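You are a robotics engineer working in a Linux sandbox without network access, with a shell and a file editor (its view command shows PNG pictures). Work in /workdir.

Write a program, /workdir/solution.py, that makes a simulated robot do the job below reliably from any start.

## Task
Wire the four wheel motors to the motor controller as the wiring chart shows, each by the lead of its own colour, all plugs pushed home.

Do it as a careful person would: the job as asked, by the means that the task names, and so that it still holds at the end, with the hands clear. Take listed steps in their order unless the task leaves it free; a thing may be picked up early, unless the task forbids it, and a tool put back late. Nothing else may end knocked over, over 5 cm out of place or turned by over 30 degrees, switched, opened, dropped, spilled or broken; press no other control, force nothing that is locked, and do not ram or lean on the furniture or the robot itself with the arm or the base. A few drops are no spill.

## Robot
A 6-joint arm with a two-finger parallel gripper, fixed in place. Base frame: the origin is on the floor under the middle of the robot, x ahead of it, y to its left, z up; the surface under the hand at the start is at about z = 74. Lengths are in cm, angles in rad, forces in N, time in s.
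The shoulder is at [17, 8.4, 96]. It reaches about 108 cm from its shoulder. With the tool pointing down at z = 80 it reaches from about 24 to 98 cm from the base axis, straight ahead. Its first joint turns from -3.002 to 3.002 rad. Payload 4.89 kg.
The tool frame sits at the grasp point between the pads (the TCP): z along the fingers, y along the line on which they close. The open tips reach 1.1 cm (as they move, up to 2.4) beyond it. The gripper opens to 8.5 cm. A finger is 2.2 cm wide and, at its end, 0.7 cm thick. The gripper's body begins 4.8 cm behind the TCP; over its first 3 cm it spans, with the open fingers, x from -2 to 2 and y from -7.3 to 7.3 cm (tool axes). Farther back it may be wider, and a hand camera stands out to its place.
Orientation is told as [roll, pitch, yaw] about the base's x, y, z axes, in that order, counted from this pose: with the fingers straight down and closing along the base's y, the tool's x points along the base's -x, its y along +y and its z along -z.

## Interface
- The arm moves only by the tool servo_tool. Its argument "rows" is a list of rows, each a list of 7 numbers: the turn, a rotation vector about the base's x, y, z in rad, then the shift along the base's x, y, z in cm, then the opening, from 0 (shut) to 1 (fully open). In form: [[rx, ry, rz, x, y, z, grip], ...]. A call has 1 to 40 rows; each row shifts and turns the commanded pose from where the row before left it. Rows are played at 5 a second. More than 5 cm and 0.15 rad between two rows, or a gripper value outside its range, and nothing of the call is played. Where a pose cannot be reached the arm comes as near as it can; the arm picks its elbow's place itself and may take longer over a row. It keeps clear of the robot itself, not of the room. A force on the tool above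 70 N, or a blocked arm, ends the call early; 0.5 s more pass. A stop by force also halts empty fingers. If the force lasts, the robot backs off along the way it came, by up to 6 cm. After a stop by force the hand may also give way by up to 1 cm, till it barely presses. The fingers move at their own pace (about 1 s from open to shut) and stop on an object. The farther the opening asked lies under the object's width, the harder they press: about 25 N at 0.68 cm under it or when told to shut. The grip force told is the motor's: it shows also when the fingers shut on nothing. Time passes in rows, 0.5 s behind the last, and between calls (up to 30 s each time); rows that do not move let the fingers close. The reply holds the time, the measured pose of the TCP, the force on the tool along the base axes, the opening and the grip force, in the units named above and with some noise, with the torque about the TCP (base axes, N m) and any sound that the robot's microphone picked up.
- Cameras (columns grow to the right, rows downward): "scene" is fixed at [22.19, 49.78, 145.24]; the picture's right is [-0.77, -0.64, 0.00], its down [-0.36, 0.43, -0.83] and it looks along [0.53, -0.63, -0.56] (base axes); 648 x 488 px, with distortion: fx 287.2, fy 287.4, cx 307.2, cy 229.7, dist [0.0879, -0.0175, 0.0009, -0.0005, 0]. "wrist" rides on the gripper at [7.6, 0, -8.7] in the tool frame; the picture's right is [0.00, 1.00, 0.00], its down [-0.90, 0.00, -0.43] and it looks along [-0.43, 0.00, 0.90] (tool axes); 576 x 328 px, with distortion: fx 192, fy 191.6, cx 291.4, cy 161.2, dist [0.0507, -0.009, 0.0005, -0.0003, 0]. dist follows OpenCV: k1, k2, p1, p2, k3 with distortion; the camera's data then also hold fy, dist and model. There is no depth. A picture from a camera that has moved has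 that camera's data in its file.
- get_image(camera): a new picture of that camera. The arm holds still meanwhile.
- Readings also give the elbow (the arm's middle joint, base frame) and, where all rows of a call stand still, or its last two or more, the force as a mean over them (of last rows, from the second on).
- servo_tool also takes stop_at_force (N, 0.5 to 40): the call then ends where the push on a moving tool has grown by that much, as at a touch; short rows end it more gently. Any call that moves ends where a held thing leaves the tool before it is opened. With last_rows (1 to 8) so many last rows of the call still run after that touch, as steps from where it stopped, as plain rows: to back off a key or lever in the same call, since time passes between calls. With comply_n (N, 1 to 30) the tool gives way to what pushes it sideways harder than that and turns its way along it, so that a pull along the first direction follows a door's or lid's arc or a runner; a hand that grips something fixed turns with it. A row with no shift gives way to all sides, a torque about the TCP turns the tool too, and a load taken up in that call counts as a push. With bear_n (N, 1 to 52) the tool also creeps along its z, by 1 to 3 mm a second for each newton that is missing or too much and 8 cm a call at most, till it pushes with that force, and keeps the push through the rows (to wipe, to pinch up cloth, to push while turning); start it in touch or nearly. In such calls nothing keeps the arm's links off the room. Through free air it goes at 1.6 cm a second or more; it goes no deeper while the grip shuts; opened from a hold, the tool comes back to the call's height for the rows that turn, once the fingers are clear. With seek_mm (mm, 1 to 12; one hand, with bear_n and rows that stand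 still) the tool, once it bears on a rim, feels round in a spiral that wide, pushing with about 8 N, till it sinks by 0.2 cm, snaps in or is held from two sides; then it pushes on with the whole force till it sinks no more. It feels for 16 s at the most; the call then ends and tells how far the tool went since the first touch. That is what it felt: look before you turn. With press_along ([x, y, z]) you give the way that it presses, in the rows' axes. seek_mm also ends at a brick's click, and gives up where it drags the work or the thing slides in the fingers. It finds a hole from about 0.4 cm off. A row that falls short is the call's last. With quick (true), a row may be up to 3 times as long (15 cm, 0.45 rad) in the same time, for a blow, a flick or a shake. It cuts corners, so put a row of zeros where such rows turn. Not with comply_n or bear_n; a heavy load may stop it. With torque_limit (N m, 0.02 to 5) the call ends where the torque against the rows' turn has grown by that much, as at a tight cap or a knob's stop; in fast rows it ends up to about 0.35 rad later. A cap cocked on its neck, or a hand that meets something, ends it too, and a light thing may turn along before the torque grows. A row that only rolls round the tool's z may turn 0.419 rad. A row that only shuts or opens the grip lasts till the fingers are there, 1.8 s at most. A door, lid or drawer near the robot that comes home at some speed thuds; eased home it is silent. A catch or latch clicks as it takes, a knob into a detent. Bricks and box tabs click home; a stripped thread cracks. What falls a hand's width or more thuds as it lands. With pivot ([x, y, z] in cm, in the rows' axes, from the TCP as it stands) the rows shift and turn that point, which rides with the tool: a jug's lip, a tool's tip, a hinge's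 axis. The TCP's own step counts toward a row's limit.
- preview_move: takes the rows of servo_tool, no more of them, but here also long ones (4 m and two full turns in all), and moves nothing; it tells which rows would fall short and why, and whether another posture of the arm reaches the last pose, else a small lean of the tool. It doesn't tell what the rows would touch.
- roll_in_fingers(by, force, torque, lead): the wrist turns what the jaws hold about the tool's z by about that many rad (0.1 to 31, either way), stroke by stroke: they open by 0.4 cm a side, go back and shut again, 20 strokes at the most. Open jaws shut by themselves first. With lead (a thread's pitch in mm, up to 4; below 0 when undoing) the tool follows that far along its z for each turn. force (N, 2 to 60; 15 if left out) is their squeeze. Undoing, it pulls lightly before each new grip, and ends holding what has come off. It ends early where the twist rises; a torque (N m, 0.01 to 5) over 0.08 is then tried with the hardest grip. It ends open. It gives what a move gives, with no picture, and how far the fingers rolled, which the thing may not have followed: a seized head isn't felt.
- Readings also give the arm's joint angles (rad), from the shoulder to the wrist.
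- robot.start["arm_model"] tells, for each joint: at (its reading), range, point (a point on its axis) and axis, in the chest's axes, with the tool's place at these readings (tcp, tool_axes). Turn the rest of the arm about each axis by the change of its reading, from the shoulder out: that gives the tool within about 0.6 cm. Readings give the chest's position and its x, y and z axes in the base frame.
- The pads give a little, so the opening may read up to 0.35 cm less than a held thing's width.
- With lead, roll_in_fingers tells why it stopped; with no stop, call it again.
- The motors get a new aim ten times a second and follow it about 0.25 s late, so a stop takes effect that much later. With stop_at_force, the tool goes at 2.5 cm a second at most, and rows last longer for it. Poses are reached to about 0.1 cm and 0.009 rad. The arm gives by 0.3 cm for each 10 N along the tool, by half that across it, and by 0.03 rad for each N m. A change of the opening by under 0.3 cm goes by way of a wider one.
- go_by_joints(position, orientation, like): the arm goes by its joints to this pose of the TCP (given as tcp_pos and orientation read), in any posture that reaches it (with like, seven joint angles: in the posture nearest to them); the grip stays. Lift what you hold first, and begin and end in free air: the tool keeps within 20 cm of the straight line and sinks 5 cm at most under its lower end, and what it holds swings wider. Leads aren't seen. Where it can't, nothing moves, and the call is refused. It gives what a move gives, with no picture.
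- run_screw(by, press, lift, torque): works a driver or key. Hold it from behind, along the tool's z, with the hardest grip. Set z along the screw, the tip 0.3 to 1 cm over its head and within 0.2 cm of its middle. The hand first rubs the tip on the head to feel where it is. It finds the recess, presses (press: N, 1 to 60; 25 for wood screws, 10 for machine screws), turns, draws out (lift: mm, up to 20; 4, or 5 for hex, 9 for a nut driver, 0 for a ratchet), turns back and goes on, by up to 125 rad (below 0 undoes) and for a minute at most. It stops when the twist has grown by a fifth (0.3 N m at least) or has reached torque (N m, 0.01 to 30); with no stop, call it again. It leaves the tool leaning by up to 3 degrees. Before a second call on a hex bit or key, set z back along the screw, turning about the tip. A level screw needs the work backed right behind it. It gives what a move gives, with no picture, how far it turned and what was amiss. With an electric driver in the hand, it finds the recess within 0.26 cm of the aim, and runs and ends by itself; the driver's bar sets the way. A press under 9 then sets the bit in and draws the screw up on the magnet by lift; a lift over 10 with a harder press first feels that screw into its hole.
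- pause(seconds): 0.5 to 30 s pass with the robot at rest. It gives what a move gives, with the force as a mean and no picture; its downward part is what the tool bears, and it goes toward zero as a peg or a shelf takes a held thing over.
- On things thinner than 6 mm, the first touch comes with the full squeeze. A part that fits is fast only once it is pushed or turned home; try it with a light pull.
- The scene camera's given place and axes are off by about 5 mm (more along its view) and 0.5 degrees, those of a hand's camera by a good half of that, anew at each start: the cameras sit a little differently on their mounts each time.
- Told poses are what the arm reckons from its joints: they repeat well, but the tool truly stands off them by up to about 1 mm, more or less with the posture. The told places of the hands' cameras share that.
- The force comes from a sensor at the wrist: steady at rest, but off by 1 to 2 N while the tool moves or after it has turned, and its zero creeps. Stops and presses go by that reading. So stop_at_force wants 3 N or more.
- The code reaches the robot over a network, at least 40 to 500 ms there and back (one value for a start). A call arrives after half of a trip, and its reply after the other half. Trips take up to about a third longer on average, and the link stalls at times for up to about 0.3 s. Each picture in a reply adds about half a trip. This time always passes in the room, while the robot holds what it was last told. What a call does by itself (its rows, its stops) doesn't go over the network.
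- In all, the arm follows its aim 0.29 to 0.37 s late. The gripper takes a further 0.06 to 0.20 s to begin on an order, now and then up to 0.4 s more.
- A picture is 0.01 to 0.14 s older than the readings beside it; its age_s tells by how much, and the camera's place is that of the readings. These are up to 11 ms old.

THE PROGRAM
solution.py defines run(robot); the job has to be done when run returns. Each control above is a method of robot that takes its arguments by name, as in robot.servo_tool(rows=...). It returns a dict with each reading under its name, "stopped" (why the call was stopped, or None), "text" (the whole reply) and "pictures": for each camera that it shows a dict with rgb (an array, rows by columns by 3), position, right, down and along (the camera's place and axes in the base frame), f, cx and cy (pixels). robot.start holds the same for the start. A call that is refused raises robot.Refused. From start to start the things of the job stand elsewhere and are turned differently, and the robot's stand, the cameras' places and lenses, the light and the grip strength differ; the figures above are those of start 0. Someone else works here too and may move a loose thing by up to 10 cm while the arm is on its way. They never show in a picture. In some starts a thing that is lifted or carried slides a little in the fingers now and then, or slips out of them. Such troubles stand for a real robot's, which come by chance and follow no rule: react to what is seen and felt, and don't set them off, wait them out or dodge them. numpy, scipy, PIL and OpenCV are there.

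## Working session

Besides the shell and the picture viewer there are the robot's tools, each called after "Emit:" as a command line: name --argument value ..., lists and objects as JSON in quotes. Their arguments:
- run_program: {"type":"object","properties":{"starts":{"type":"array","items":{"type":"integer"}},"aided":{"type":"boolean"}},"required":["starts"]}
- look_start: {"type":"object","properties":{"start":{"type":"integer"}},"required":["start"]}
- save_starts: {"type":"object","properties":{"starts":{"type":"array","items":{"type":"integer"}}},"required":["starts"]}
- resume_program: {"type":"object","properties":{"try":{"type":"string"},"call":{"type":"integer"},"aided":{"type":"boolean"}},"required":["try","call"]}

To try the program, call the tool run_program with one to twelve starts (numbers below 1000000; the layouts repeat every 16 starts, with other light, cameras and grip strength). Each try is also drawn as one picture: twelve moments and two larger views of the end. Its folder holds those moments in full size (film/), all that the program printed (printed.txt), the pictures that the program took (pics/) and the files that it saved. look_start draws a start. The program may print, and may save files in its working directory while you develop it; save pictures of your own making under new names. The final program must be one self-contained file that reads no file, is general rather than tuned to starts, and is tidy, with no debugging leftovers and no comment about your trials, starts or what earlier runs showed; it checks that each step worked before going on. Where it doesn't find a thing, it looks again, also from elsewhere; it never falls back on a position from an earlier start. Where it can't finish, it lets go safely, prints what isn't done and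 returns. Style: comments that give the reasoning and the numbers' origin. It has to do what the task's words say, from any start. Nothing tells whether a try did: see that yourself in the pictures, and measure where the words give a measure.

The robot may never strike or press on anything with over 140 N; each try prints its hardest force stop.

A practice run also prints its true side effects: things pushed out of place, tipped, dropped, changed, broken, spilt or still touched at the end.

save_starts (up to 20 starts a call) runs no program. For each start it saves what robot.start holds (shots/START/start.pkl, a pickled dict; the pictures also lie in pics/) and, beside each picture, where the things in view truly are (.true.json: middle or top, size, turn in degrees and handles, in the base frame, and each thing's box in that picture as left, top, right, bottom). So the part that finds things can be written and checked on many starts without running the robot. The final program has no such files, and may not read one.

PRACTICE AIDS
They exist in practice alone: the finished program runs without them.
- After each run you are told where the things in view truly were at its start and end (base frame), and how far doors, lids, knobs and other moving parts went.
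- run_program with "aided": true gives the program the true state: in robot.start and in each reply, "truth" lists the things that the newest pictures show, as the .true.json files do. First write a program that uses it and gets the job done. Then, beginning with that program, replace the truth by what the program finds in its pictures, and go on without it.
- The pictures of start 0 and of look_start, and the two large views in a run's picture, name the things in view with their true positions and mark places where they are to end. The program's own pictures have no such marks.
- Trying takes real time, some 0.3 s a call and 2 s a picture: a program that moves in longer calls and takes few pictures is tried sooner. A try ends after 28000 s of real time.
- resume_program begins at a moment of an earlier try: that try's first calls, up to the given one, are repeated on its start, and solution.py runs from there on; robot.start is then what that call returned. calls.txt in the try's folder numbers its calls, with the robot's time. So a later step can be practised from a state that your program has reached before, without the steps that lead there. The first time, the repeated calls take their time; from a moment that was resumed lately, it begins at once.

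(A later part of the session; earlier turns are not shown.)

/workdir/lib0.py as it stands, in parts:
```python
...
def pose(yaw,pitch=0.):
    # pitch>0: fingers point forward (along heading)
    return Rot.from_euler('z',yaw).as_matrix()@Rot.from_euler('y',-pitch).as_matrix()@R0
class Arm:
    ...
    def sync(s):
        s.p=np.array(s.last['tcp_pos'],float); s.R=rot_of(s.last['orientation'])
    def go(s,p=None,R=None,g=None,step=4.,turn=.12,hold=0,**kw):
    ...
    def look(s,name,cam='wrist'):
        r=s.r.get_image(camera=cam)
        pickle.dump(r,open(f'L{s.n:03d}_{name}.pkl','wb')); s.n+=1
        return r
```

Emit:
run_program --starts '[0]' --aided true

```text
start 0: the program ran to its end; ended at 19 s after 19 calls; force stops 0; side effects: none; picture: runs/002_start0/film.png
truly, at the start (base frame, cm): red motor lead middle [58.7, -16.9, 74.3]; red plug middle [76.3, -10.9, 74.8], turned -122.0 degrees; red plug middle [60.8, -35.5, 74.7], turned -122.0 degrees; yellow motor lead middle [72.0, -13.0, 74.3]; yellow plug middle [84.2, -16.4, 74.7], turned -154.0 degrees; yellow plug middle [67.0, -24.7, 74.7], turned -154.0 degrees; green motor lead middle [26.5, -65.0, 74.4]; green plug middle [33.0, -75.6, 74.7], turned -98.0 degrees; green plug middle [36.4, -57.0, 74.8], turned -98.0 degrees; blue motor lead middle [28.1, -64.2, 74.3]; blue plug middle [30.7, -83.1, 74.7], turned -127.0 degrees; blue plug middle [45.2, -58.0, 74.7], turned -120.0 degrees
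truly, at the end (base frame, cm): red motor lead middle [58.7, -16.9, 74.3]; red plug middle [76.3, -10.9, 74.8], turned -122.0 degrees; red plug middle [60.8, -35.5, 74.7], turned -122.0 degrees; yellow motor lead middle [72.0, -13.0, 74.3]; yellow plug middle [84.2, -16.4, 74.7], turned -154.0 degrees; yellow plug middle [67.0, -24.7, 74.7], turned -154.0 degrees; green motor lead middle [26.5, -65.0, 74.4]; green plug middle [33.0, -75.6, 74.7], turned -98.0 degrees; green plug middle [36.4, -57.0, 74.8], turned -98.0 degrees; blue motor lead middle [28.1, -64.2, 74.3]; blue plug middle [30.7, -83.1, 74.7], turned -127.0 degrees; blue plug middle [45.2, -58.0, 74.7], turned -120.0 degrees; cache leaflet middle [44.0, -72.2, 54.3], turned -135.0 degrees; blue t-shirt middle [-10.6, -86.9, 76.9], its own corners (two of the hem, then the upper outer ends) [[-6.8, -97.5, 74.2], [-5.9, -82.7, 74.1], [-7.3, -84.2, 76.0], [-13.6, -95.1, 74.1]], the middle of its top edge [-13.8, -80.5, 74.5], 21% lying open
 dict_keys(['stopped', 'text', 'time', 'tcp_pos', 'orientation', 'contact_force', 'wrist_torque', 'opening', 'finger_force', 'joint angles', 'elbow', "joints allow a turn about the tool's z of", 'chest position', 'chest axes', 'truth', 'pictures']) dict_keys([])
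taken dict_keys(['stopped', 'text', 'taken', 'truth', 'pictures'])
time: 11.8
tcp_pos: [65.8, -19.68, 85.96]
orientation: [0.0, -0.602, -0.663]
contact_force: [-2.2, -1.2, -1.5]
wrist_torque: [0.07, -0.39, 0.2]
opening: 8.53
finger_force: 0.1
joint angles: [-0.496, 0.48, 0.0, 2.11, 3.185, 1.665, 0.138]
elbow: [23.6, -8.71, 133.68]
joints allow a turn about the tool's z of: [2.793, -3.142]
chest position: [0.0, 0.01, 95.99]
chest axes: [[1.0, 0.0001, 0.0], [-0.0001, 1.0, 0.0], [0.0, 0.0, 1.0]]
time: 13.5
tcp_pos: [56.58, -31.59, 86.02]
orientation: [0.004, -0.602, -0.663]
contact_force: [-1.8, -1.6, -1.1]
wrist_torque: [0.13, -0.32, 0.2]
opening: 8.53
finger_force: 0.1
joint angles: [-0.824, 0.415, 0.0, 2.232, 3.245, 1.478, -0.133]
elbow: [18.2, -12.08, 134.88]
joints allow a turn about the tool's z of: [3.142, -2.793]
chest position: [0.0, -0.0, 95.99]
chest axes: [[1.0, -0.0001, 0.0], [0.0001, 1.0, 0.0], [0.0, 0.0, 1.0]]
time: 15.2
tcp_pos: [47.31, -43.4, 85.97]
orientation: [0.003, -0.6, -0.663]
contact_force: [-2.0, -0.8, -1.3]
wrist_torque: [0.04, -0.33, 0.16]
opening: 8.53
finger_force: 0.1
joint angles: [-1.148, 0.407, 0.0, 2.227, 3.178, 1.302, -0.41]
elbow: [13.51, -15.1, 135.01]
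joints allow a turn about the tool's z of: [3.316, -2.618]
chest position: [0.0, 0.01, 95.99]
chest axes: [[1.0, -0.0001, 0.0], [0.0001, 1.0, 0.0], [0.0, 0.0, 1.0]]
time: 16.8
tcp_pos: [38.04, -55.25, 85.96]
orientation: [0.005, -0.6, -0.663]
contact_force: [-2.0, -1.3, -1.2]
wrist_torque: [0.09, -0.32, 0.19]
opening: 8.53
finger_force: 0.0
joint angles: [-1.41, 0.463, 0.0, 2.089, 3.016, 1.175, -0.653]
elbow: [9.69, -18.6, 134.0]
joints allow a turn about the tool's z of: [3.665, -2.269]
chest position: [0.0, 0.01, 95.99]
chest axes: [[1.0, -0.0001, 0.0], [0.0001, 1.0, 0.0], [0.0, 0.0, 1.0]]
time: 18.5
tcp_pos: [28.9, -67.07, 86.0]
orientation: [0.005, -0.6, -0.663]
contact_force: [-1.8, -1.4, -1.8]
wrist_torque: [0.07, -0.35, 0.17]
opening: 8.53
finger_force: 0.0
joint angles: [-1.593, 0.579, 0.0, 1.84, 2.803, 1.098, -0.838]
elbow: [6.2, -23.32, 131.59]
joints allow a turn about the tool's z of: [3.84, -2.094]
chest position: [0.0, -0.0, 95.99]
chest axes: [[1.0, -0.0001, 0.0], [0.0001, 1.0, 0.0], [0.0, 0.0, 1.0]]
```

```bash
cd /workdir; ls -R runs/002_start0; cat runs/002_start0/calls.txt | cut -c1-200; cd runs/002_start0; python3 -c "
import cv2,glob,numpy as np
fs=sorted(glob.glob('pics/*wrist.png'));print(fs)
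ims=[cv2.resize(cv2.imread(f)[::-1,::-1],None,fx=1.5,fy=1.5,interpolation=cv2.INTER_CUBIC) for f in fs[-9:]]+[np.zeros((492,864,3),np.uint8)]
cv2.imwrite('/workdir/v/a.png',np.vstack([np.hstack(ims[i:i+2]) for i in range(0,10,2)]))
"
```

```text
runs/002_start0:
L000_top.pkl
L001_topshut.pkl
L002_chart.pkl
L003_chart.pkl
L004_row.pkl
L005_row.pkl
L006_row.pkl
L007_row.pkl
L008_row.pkl
L009_sc.pkl
calls.txt
film
film.png
pics
printed.txt
solution.py

runs/002_start0/film:
00_0s.png
01_0s.png
02_5s.png
03_5s.png
04_12s.png
05_12s.png
06_17s.png
07_17s.png
08_19s.png
09_19s.png
10_19s.png
11_19s.png

runs/002_start0/pics:
000_scene.json
000_scene.png
000_wrist.json
000_wrist.png
002_wrist.json
002_wrist.png
005_wrist.json
005_wrist.png
007_wrist.json
007_wrist.png
009_wrist.json
009_wrist.png
012_wrist.json
012_wrist.png
014_wrist.json
014_wrist.png
016_wrist.json
016_wrist.png
019_wrist.json
019_wrist.png
021_wrist.json
021_wrist.png
022_scene.json
022_scene.png
1 1.9 s servo_tool
2 2.0 s get_image
3 5.2 s servo_tool
4 5.3 s get_image
5 7.2 s servo_tool
6 7.3 s get_image
7 8.9 s servo_tool
8 9.0 s get_image
9 11.8 s servo_tool
10 11.9 s get_image
11 13.5 s servo_tool
12 13.6 s get_image
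13 15.2 s servo_tool
14 15.3 s get_image
15 16.8 s servo_tool
16 16.9 s get_image
17 18.5 s servo_tool
18 18.6 s get_image
19 18.8 s get_image
['pics/000_wrist.png', 'pics/002_wrist.png', 'pics/005_wrist.png', 'pics/007_wrist.png', 'pics/009_wrist.png', 'pics/012_wrist.png', 'pics/014_wrist.png', 'pics/016_wrist.png', 'pics/019_wrist.png', 'pics/021_wrist.png']
```

View /workdir/v/a.png

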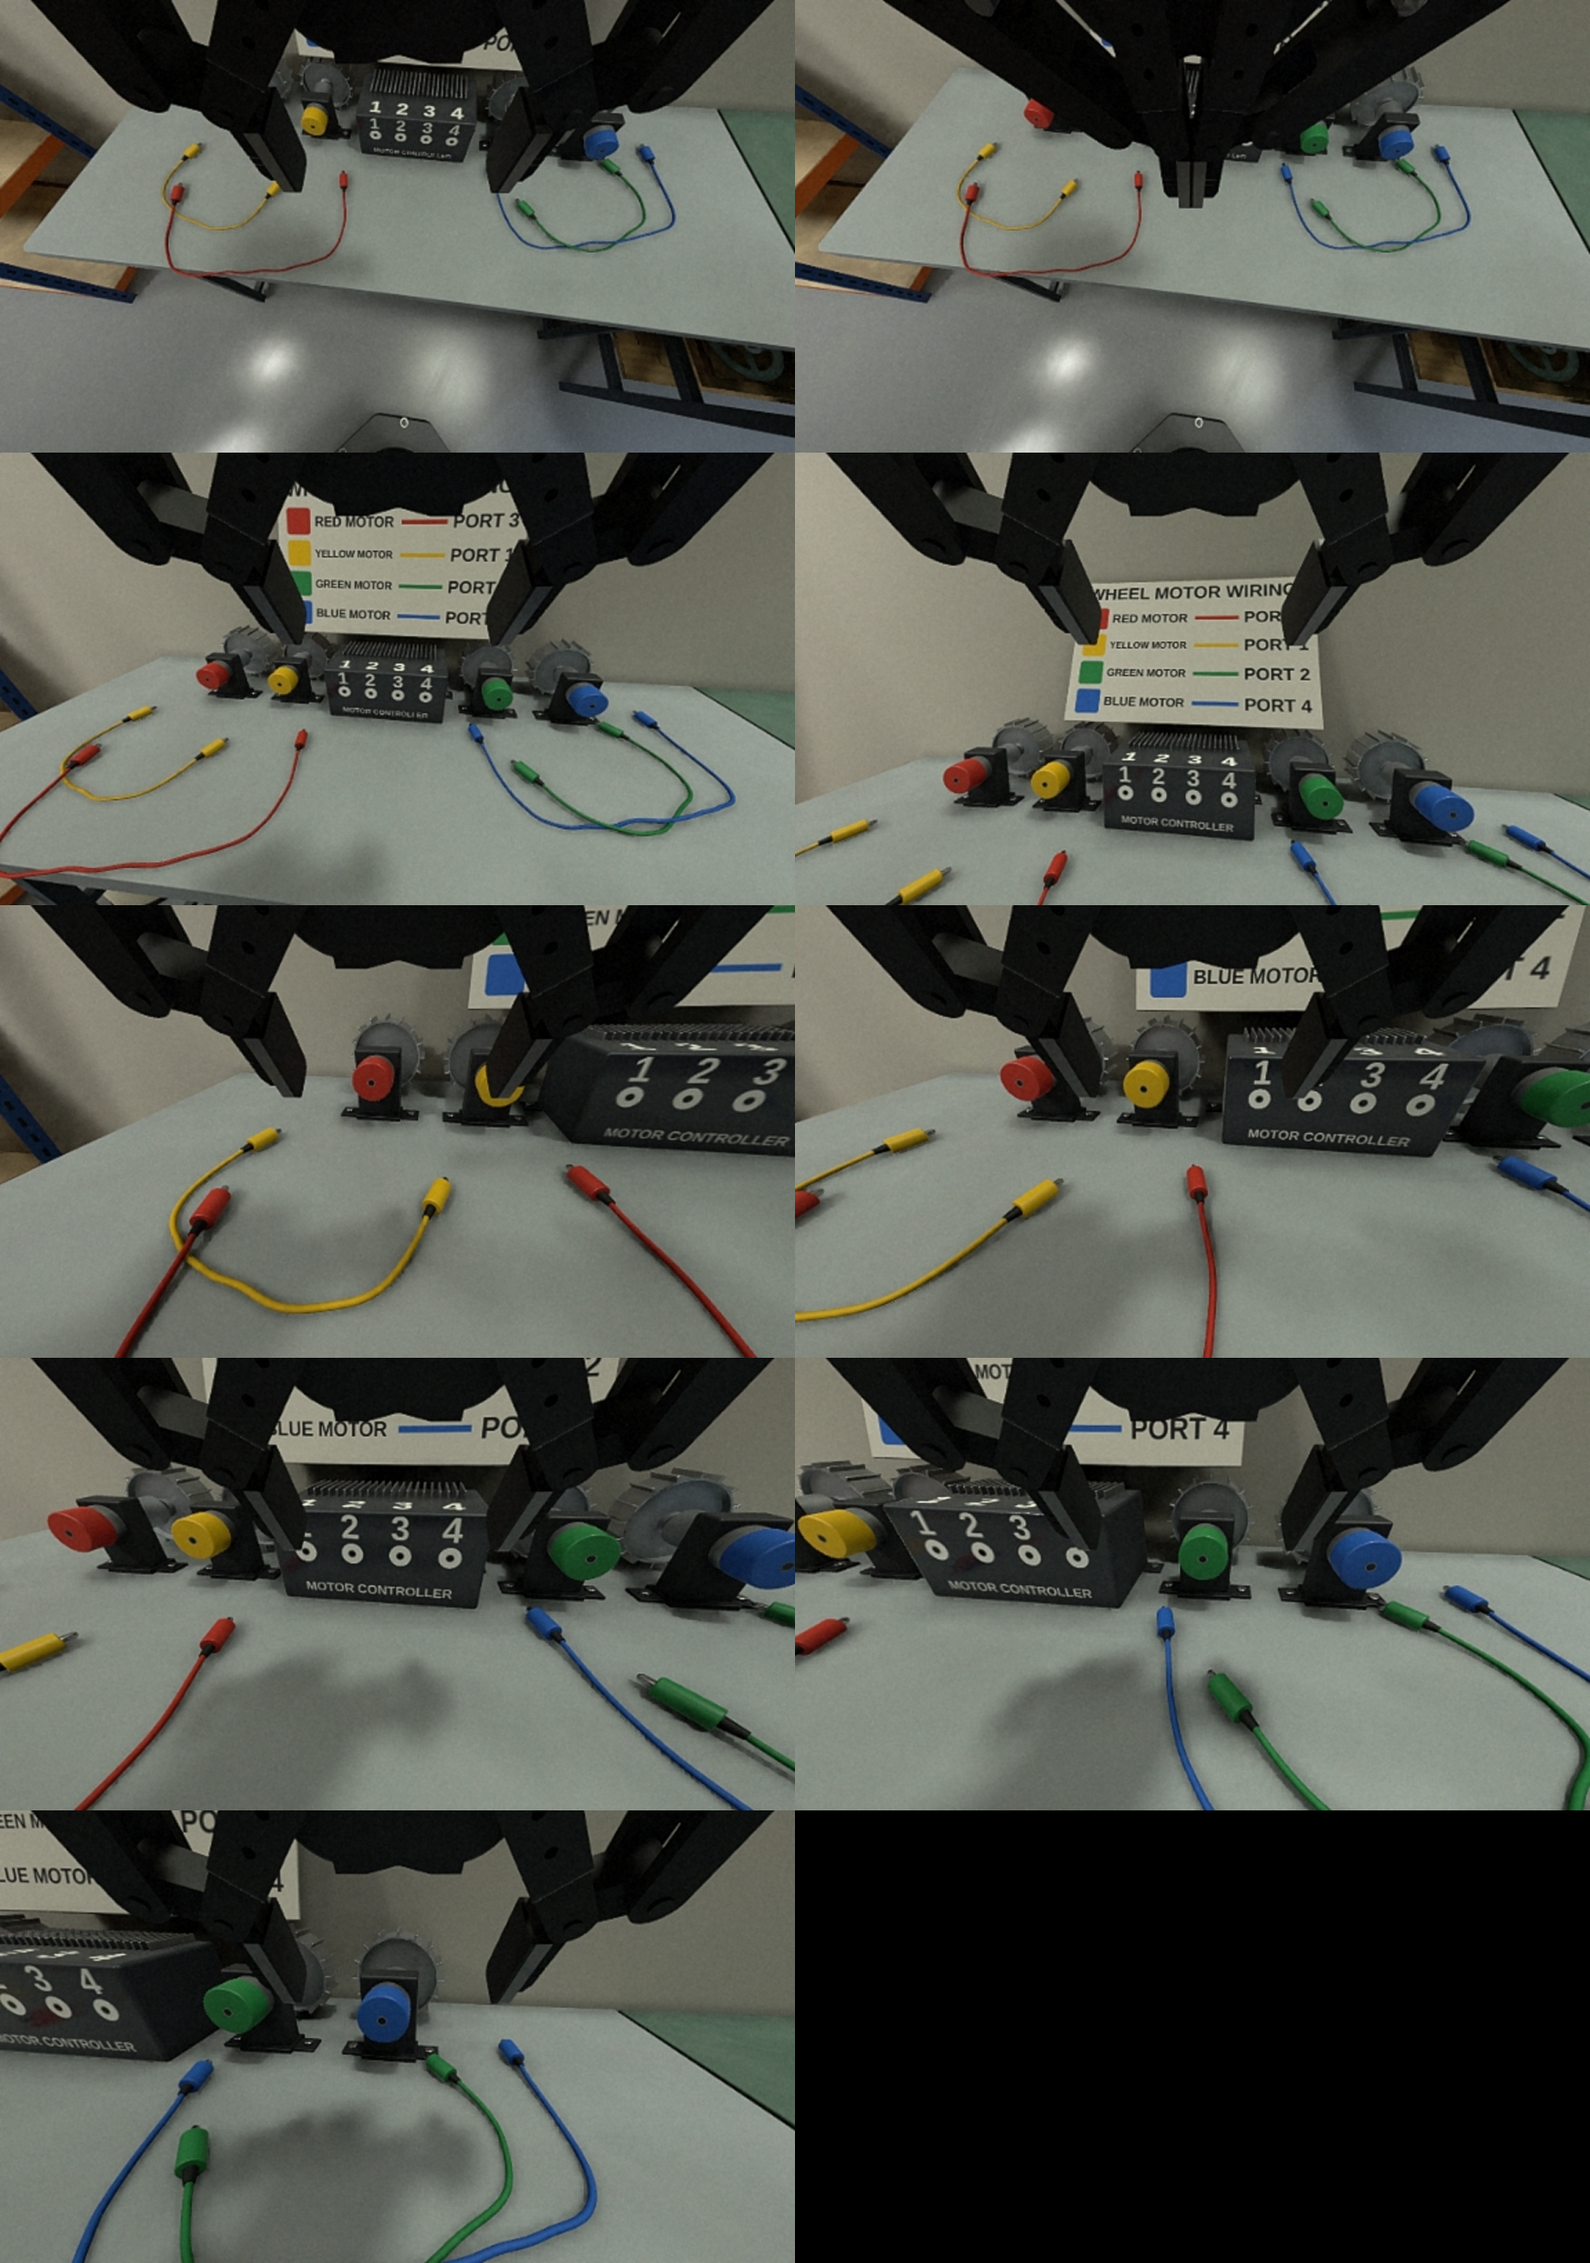

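```bash
cd /workdir && cat > geo.py <<'EOF'
import numpy as np, cv2, pickle, glob
np.set_printoptions(precision=3,suppress=True,linewidth=200)
class View:
    def __init__(s,p):
        s.rgb=np.asarray(p['rgb']); s.c=np.array(p['position'],float)
        A=np.array([p['right'],p['down'],p['along']],float); u,_,vt=np.linalg.svd(A); s.A=u@vt
        s.K=np.array([[p['f'],0,p['cx']],[0,p.get('fy',p['f']),p['cy']],[0,0,1.]]); s.d=np.array(p.get('dist',[0]*5),float)
    def ray(s,uv):
        q=cv2.undistortPoints(np.array(uv,float).reshape(-1,1,2),s.K,s.d).reshape(-1,2)
        r=np.c_[q,np.ones(len(q))]@s.A; return (r/np.linalg.norm(r,axis=1)[:,None]).squeeze()
    def proj(s,P):
        q=(np.array(P,float)-s.c)@s.A.T; x=q[...,0]/q[...,2];y=q[...,1]/q[...,2];r=x*x+y*y;k1,k2,p1,p2,k3=s.d
        g=1+k1*r+k2*r*r+k3*r**3
        return np.stack([s.K[0,0]*(x*g+2*p1*x*y+p2*(r+2*x*x))+s.K[0,2],s.K[1,1]*(y*g+p1*(r+2*y*y)+2*p2*x*y)+s.K[1,2]],-1)
    def plane(s,o,u,v,w,h,res):
        a,b=np.meshgrid(np.arange(-w,w+1e-9,res),np.arange(-h,h+1e-9,res))
        m=s.proj(np.array(o)+a[...,None]*u+b[...,None]*v).astype(np.float32)
        return cv2.remap(s.rgb,m[...,0],m[...,1],cv2.INTER_CUBIC)
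def tri(cs,rs):
    A=sum(np.eye(3)-np.outer(r,r) for r in rs);b=sum((np.eye(3)-np.outer(r,r))@c for c,r in zip(cs,rs))
    return np.linalg.solve(A,b)
def load(f):
    d=pickle.load(open(f,'rb')); return View(list(d['pictures'].values())[0])
def save(n,im): cv2.imwrite('/workdir/v/'+n+'.png',np.ascontiguousarray(im[...,::-1]) if im.ndim==3 else im)
def grid(ims,n):
    h=max(i.shape[0] for i in ims);w=max(i.shape[1] for i in ims)
    ims=[np.pad(i,((0,h-i.shape[0]+2),(0,w-i.shape[1]+2),(0,0))) for i in ims]
    while len(ims)%n: ims.append(ims[0]*0)
    return np.vstack([np.hstack(ims[i:i+n]) for i in range(0,len(ims),n)])
EOF
python3 -c "
from geo import *
V=[load(f) for f in sorted(glob.glob('runs/002_start0/L*.pkl'))]
k=1728/1613
def px(i,x,y): return np.array([575-((x*k-(i%2)*864)/1.5-.33),327-((y*k-(i//2)*492)/1.5-.33)])
P={'r':[(4,376,1098),(5,1034,1098),(6,68,1555),(3,971,791)],'y':[(5,1160,1105),(6,195,1562),(7,833,1560),(3,1060,795)],'g':[(6,600,1581),(7,1220,1582),(8,231,2041),(3,1345,815)],'b':[(7,1394,1586),(8,387,2050),(3,1475,826)],
'1':[(4,638,1112),(5,1277,1114),(7,950,1572),(3,1142,804)],'2':[(4,697,1114),(6,357,1577),(7,996,1575),(3,1175,806)],'3':[(4,759,1116),(5,1384,1119),(6,405,1578),(7,1044,1578)],'4':[(5,1441,1121),(6,456,1580),(8,106,2038),(3,1247,811)]}
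for n,o in P.items():
    X=tri([V[i].c for i,_,_ in o],[V[a[0]].ray(px(*a)) for a in o]);print(n,X,[ (V[a[0]].proj(X)-px(*a)).round(1) for a in o])
ims=[]
for i,c,y in [(7,[36.4,-57,74.75],-8),(8,[36.4,-57,74.75],-8),(6,[36.4,-57,74.75],-8),(5,[67,-24.7,74.75],-64)]:
    u=np.array([np.cos(np.radians(y)),np.sin(np.radians(y)),0]);v=np.array([u[1],-u[0],0])
    im=V[i].plane(c,u,v,5,2,.0125)
    for t in range(0,800,80): im[:20,t]=255
    ims.append(im)
save('a',grid(ims,2))
"
```

```text
r [ 79.511 -27.585  79.592] [array([0. , 0.5]), array([-0.4,  0.5]), array([-1.6,  0.2]), array([ 1.5, -1.1])]
y [ 70.215 -36.734  79.609] [array([0.1, 1. ]), array([-0.3,  0.3]), array([-0.5,  0.3]), array([ 0.6, -1.2])]
g [ 44.542 -62.052  79.618] [array([0.2, 0.2]), array([-0.2,  0.7]), array([-0.,  0.]), array([-0.1, -0.7])]
b [ 35.236 -71.061  79.812] [array([ 1.3, -0.9]), array([-0.2,  1.2]), array([-0.9, -0.3])]
1 [ 62.15  -44.681  79.116] [array([0.4, 0.1]), array([-0.4,  0.1]), array([-0.1,  0.5]), array([ 0.2, -0.6])]
2 [ 58.9   -47.743  79.12 ] [array([ 0.6, -0.1]), array([-0.1,  0.9]), array([0.3, 0.4]), array([-0.2, -1. ])]
3 [ 55.642 -50.892  79.118] [array([-0.1, -0.4]), array([0.7, 0.3]), array([-0.7, -0.3]), array([0.5, 0.4])]
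4 [ 52.535 -54.119  79.168] [array([0.4, 0.9]), array([-0.5,  0.2]), array([ 0.1, -0.3]), array([ 0.1, -0.6])]
```

View /workdir/v/a.png

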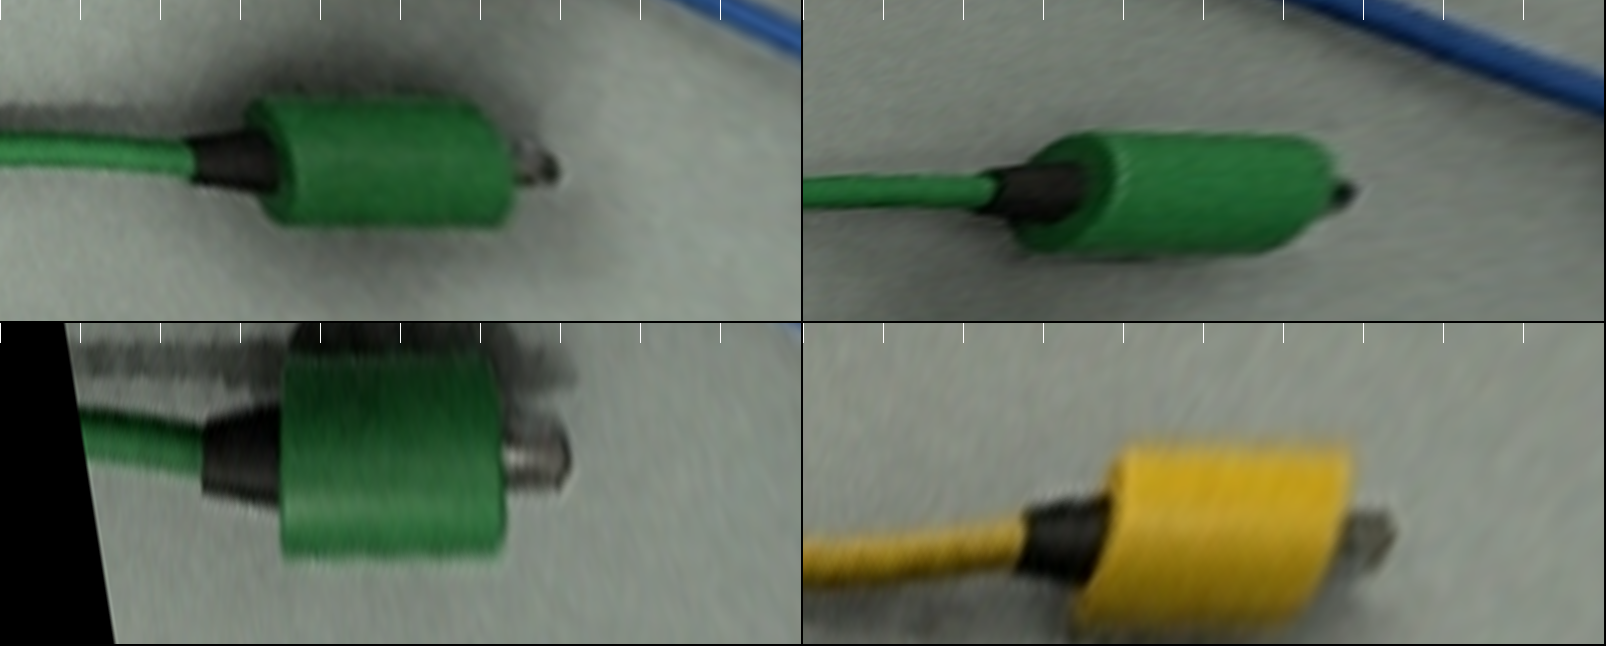

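View /workdir/runs/002_start0/film.png

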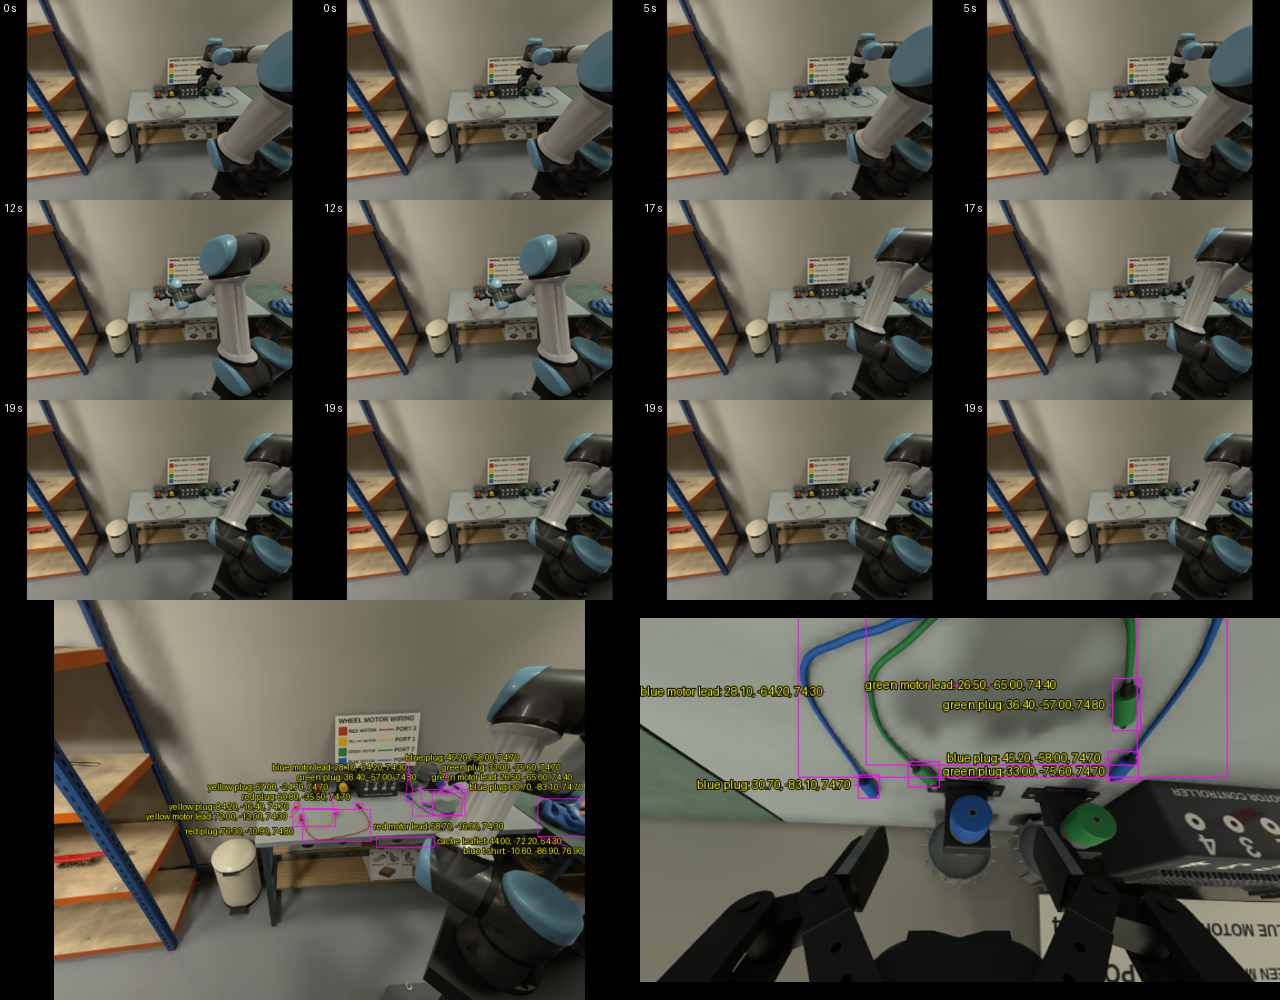

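```bash
cd /workdir && cat lib0.py > solution.py; cat >> solution.py <<'EOF'
Z=np.array([0,0,1.])
def hd(h): return np.array([np.cos(h),np.sin(h),0])
def sh(tag,r):
    print(tag,r['time'],r['tcp_pos'],r['orientation'],'F',r['contact_force'],r['wrist_torque'],'op',r['opening'],r['finger_force'],{k:v for k,v in r.items() if k not in ('text','time','tcp_pos','orientation','contact_force','wrist_torque','opening','finger_force','joint angles','elbow','chest position','chest axes','truth','pictures') and 'joints allow' not in k and v})
def tr(r,name):
    print('   ',[(t['centre'],t['yaw'],t.get('tilt')) for t in r['truth'] if t['name']==name] if isinstance(r['truth'],list) else r['truth'])
def run(robot):
    a=Arm(robot)
    h=np.radians(-32)
    a.go([52,-35,82],pose(h,0),g=.18); sh('up',a.go([52,-35,77.2],hold=3))
    sh('touch',a.go([52,-35,75.5],step=.1,stop_at_force=4))
    sh('p',robot.pause(seconds=.5))
    a.go([52,-35,82])
    for c,hh,S,th in (([60.8,-35.5,74.75],-32,[55.64,-50.89,79.05],20),([76.3,-10.9,74.75],-32,[79.51,-27.585,79.55],10)):
        th=np.radians(th);h=np.radians(hh);R=pose(h,th)
        a.go(np.array(c)+Z*12,R,g=.45)
        r=a.look('above');tr(r,'red plug')
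        t=min([t for t in r['truth'] if t['name']=='red plug'],key=lambda t:np.linalg.norm(np.array(t['centre'])-c))
        c=np.array(t['centre']);c[2]=74.75;h=np.radians(t['yaw']+90);R=pose(h,th)
        T=c.copy();T[2]=74.15+1.1*np.sin(th); p=T-2.35*R[:,2]
        a.go(p+Z*3,R);a.look('near')
        sh('down',a.go(p,step=1,hold=2))
        sh('shut',a.go(g=0,hold=2)); tr(a.look('shut'),'red plug')
        off=R.T@(c+2.4*hd(h)-p)
        sh('lift',a.go(p+Z*6,step=1.5)); tr(a.look('lift'),'red plug')
        H=np.radians(-45.5);R=pose(H,th);f=hd(H)
        q=np.array(S)-R@off
        sh('pre',a.go(q-2*f,R,step=2,hold=3)); tr(a.look('pre'),'red plug')
        sh('pre2',a.go(q-.5*f,R,step=2,hold=3)); tr(a.look('pre2'),'red plug')
        r=a.go(q+1.2*f,step=.15,stop_at_force=4);sh('in',r);print('depth',(np.array(r['tcp_pos'])-q)@f); tr(a.look('in'),'red plug')
        r=a.go(bear_n=18,seek_mm=4,press_along=list(map(float,f)),hold=4);sh('seek',r);a.sync();print('depth',(np.array(r['tcp_pos'])-q)@f); tr(a.look('seek'),'red plug')
        for i in range(6):
            r=a.go(a.p-.05*f,hold=2);sh('pull',r);print('depth',(np.array(r['tcp_pos'])-q)@f, 'F',np.array(r['contact_force'])@f)
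        r=a.go(bear_n=18,press_along=list(map(float,f)),hold=8);sh('bear',r);a.sync();print('depth',(np.array(r['tcp_pos'])-q)@f)
        sh('open',a.go(g=.35,hold=2))
        a.go(a.p-4*R[:,2]);tr(a.look('after'),'red plug')
        a.go(a.p+Z*5-f*5)
EOF
```

```text
(no output)
```

Emit:
run_program --starts '[0]' --aided true

```text
start 0: the program ran to its end; ended at 92 s after 61 calls; force stops 0; side effects: none; picture: runs/003_start0/film.png
truly, at the start (base frame, cm): red motor lead middle [58.7, -16.9, 74.3]; red plug middle [76.3, -10.9, 74.8], turned -122.0 degrees; red plug middle [60.8, -35.5, 74.7], turned -122.0 degrees; yellow motor lead middle [72.0, -13.0, 74.3]; yellow plug middle [84.2, -16.4, 74.7], turned -154.0 degrees; yellow plug middle [67.0, -24.7, 74.7], turned -154.0 degrees; green motor lead middle [26.5, -65.0, 74.4]; green plug middle [33.0, -75.6, 74.7], turned -98.0 degrees; green plug middle [36.4, -57.0, 74.8], turned -98.0 degrees; blue motor lead middle [28.1, -64.2, 74.3]; blue plug middle [30.7, -83.1, 74.7], turned -127.0 degrees; blue plug middle [45.2, -58.0, 74.7], turned -120.0 degrees
truly, at the end (base frame, cm): red motor lead middle [59.6, -30.6, 76.4]; red plug middle [78.3, -26.0, 80.1], turned -135.0 degrees; red plug middle [54.9, -49.6, 79.5], turned -135.0 degrees; yellow motor lead middle [72.1, -13.4, 74.3]; yellow plug middle [84.6, -16.9, 74.8], turned -154.0 degrees; yellow plug middle [67.0, -24.7, 74.8], turned -152.0 degrees; blue plug middle [45.2, -58.0, 74.7], turned -120.0 degrees; wheel leaflet middle [80.7, -35.5, 54.3], turned -135.0 degrees
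as far along as the tool got", 'stopped in row 3': "the force on the tool changed by as much as was asked; the commanded pose now lies on the row's line, as far along as the tool got"}
depth -0.002538360010473665
    [([77.6, -25.5, 79.2], -135.0, 90), ([54.9, -49.6, 79.5], -135.0, 90)]
STOP stopped in row 5: it sank and bears again, or is held from two sides; the commanded pose is now the measured one
seek 76.6 [78.31, -26.16, 82.19] [0.01, -0.141, -0.787] F [0.0, 1.0, -0.5] [0.04, -0.06, 0.06] op 1.5 24.7 {'stopped': 'stopped in row 5: it sank and bears again, or is held from two sides; the commanded pose is now the measured one', 'mean force': [-5.72, 5.77, 0.05], 'the tool went since the first touch': [0.78, -0.57, 0.8], 'heard': 'snap', 'stopped in row 5': 'it sank and bears again, or is held from two sides; the commanded pose is now the measured one'}
depth 0.9506002103127537
    [([78.3, -26.0, 80.1], -135.0, 88), ([54.9, -49.6, 79.5], -135.0, 90)]
pull 78.1 [78.31, -26.16, 82.19] [0.01, -0.141, -0.789] F [-0.5, 0.4, 0.0] [0.0, -0.11, 0.05] op 1.5 24.8 {'mean force': [-0.55, 0.47, -0.17]}
depth 0.9506002103127537 F -0.6357548118115981
pull 79.4 [78.3, -26.15, 82.18] [0.01, -0.145, -0.789] F [1.5, -2.0, -1.0] [-0.01, -0.15, 0.07] op 1.5 24.4 {'mean force': [1.52, -1.59, -0.85]}
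depth 0.9364586131782087 F 2.4778647947581396
pull 80.7 [78.3, -26.15, 82.18] [0.01, -0.145, -0.789] F [1.5, -2.1, -1.1] [0.0, -0.17, 0.07] op 1.5 24.9 {'mean force': [1.56, -1.68, -0.96]}
depth 0.9364586131782087 F 2.549189839673558
pull 82.0 [78.3, -26.14, 82.18] [0.01, -0.147, -0.789] F [3.8, -3.6, -1.9] [-0.08, -0.11, 0.03] op 1.5 25.2 {'mean force': [3.89, -3.58, -1.96]}
depth 0.9293261086866683 F 5.231156821294487
pull 83.4 [78.3, -26.14, 82.18] [0.01, -0.147, -0.789] F [3.9, -3.7, -2.2] [-0.06, -0.1, 0.03] op 1.5 25.0 {'mean force': [3.85, -3.56, -1.97]}
depth 0.9293261086866683 F 5.3725727926398905
pull 84.7 [78.3, -26.13, 82.17] [0.011, -0.15, -0.79] F [5.7, -5.2, -2.7] [-0.14, -0.14, 0.03] op 1.5 25.3 {'mean force': [5.77, -4.87, -2.81]}
depth 0.9221936041951253 F 7.704085142110895
bear 87.2 [78.34, -26.18, 82.21] [0.007, -0.126, -0.787] F [-14.3, 12.5, 4.2] [0.16, 0.21, 0.06] op 1.5 24.4 {'mean force': [-13.36, 10.95, 3.78]}
depth 0.9858924972248333
open 89.8 [78.34, -26.18, 82.21] [0.007, -0.126, -0.786] F [-0.2, -0.1, -0.9] [0.0, -0.05, 0.01] op 2.96 0.0 {'mean force': [-0.51, 0.1, -0.76]}
    [([78.3, -26.0, 80.1], -135.0, 88), ([54.9, -49.6, 79.5], -135.0, 90)]
```

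```bash
cd /workdir; cat > mont.py <<'EOF'
import sys
from geo import *
fs=sorted(glob.glob(sys.argv[1])); x0,y0,x1,y1=map(int,sys.argv[2].split(',')); k=float(sys.argv[3]); n=int(sys.argv[4])
ims=[]
for f in fs:
    im=cv2.resize(np.ascontiguousarray(load(f).rgb[::-1,::-1][y0:y1,x0:x1]),None,fx=k,fy=k,interpolation=cv2.INTER_CUBIC)
    cv2.putText(im,f.split('/')[-2].split('_')[-1][5:]+' '+f.split('/')[-1][1:-4],(3,im.shape[0]-6),0,.5,(255,0,255),1); ims.append(im)
save('a',grid(ims,n))
EOF
python3 mont.py 'runs/003*/L*.pkl' 204,50,364,220 2 5
```

```text
(no output)
```

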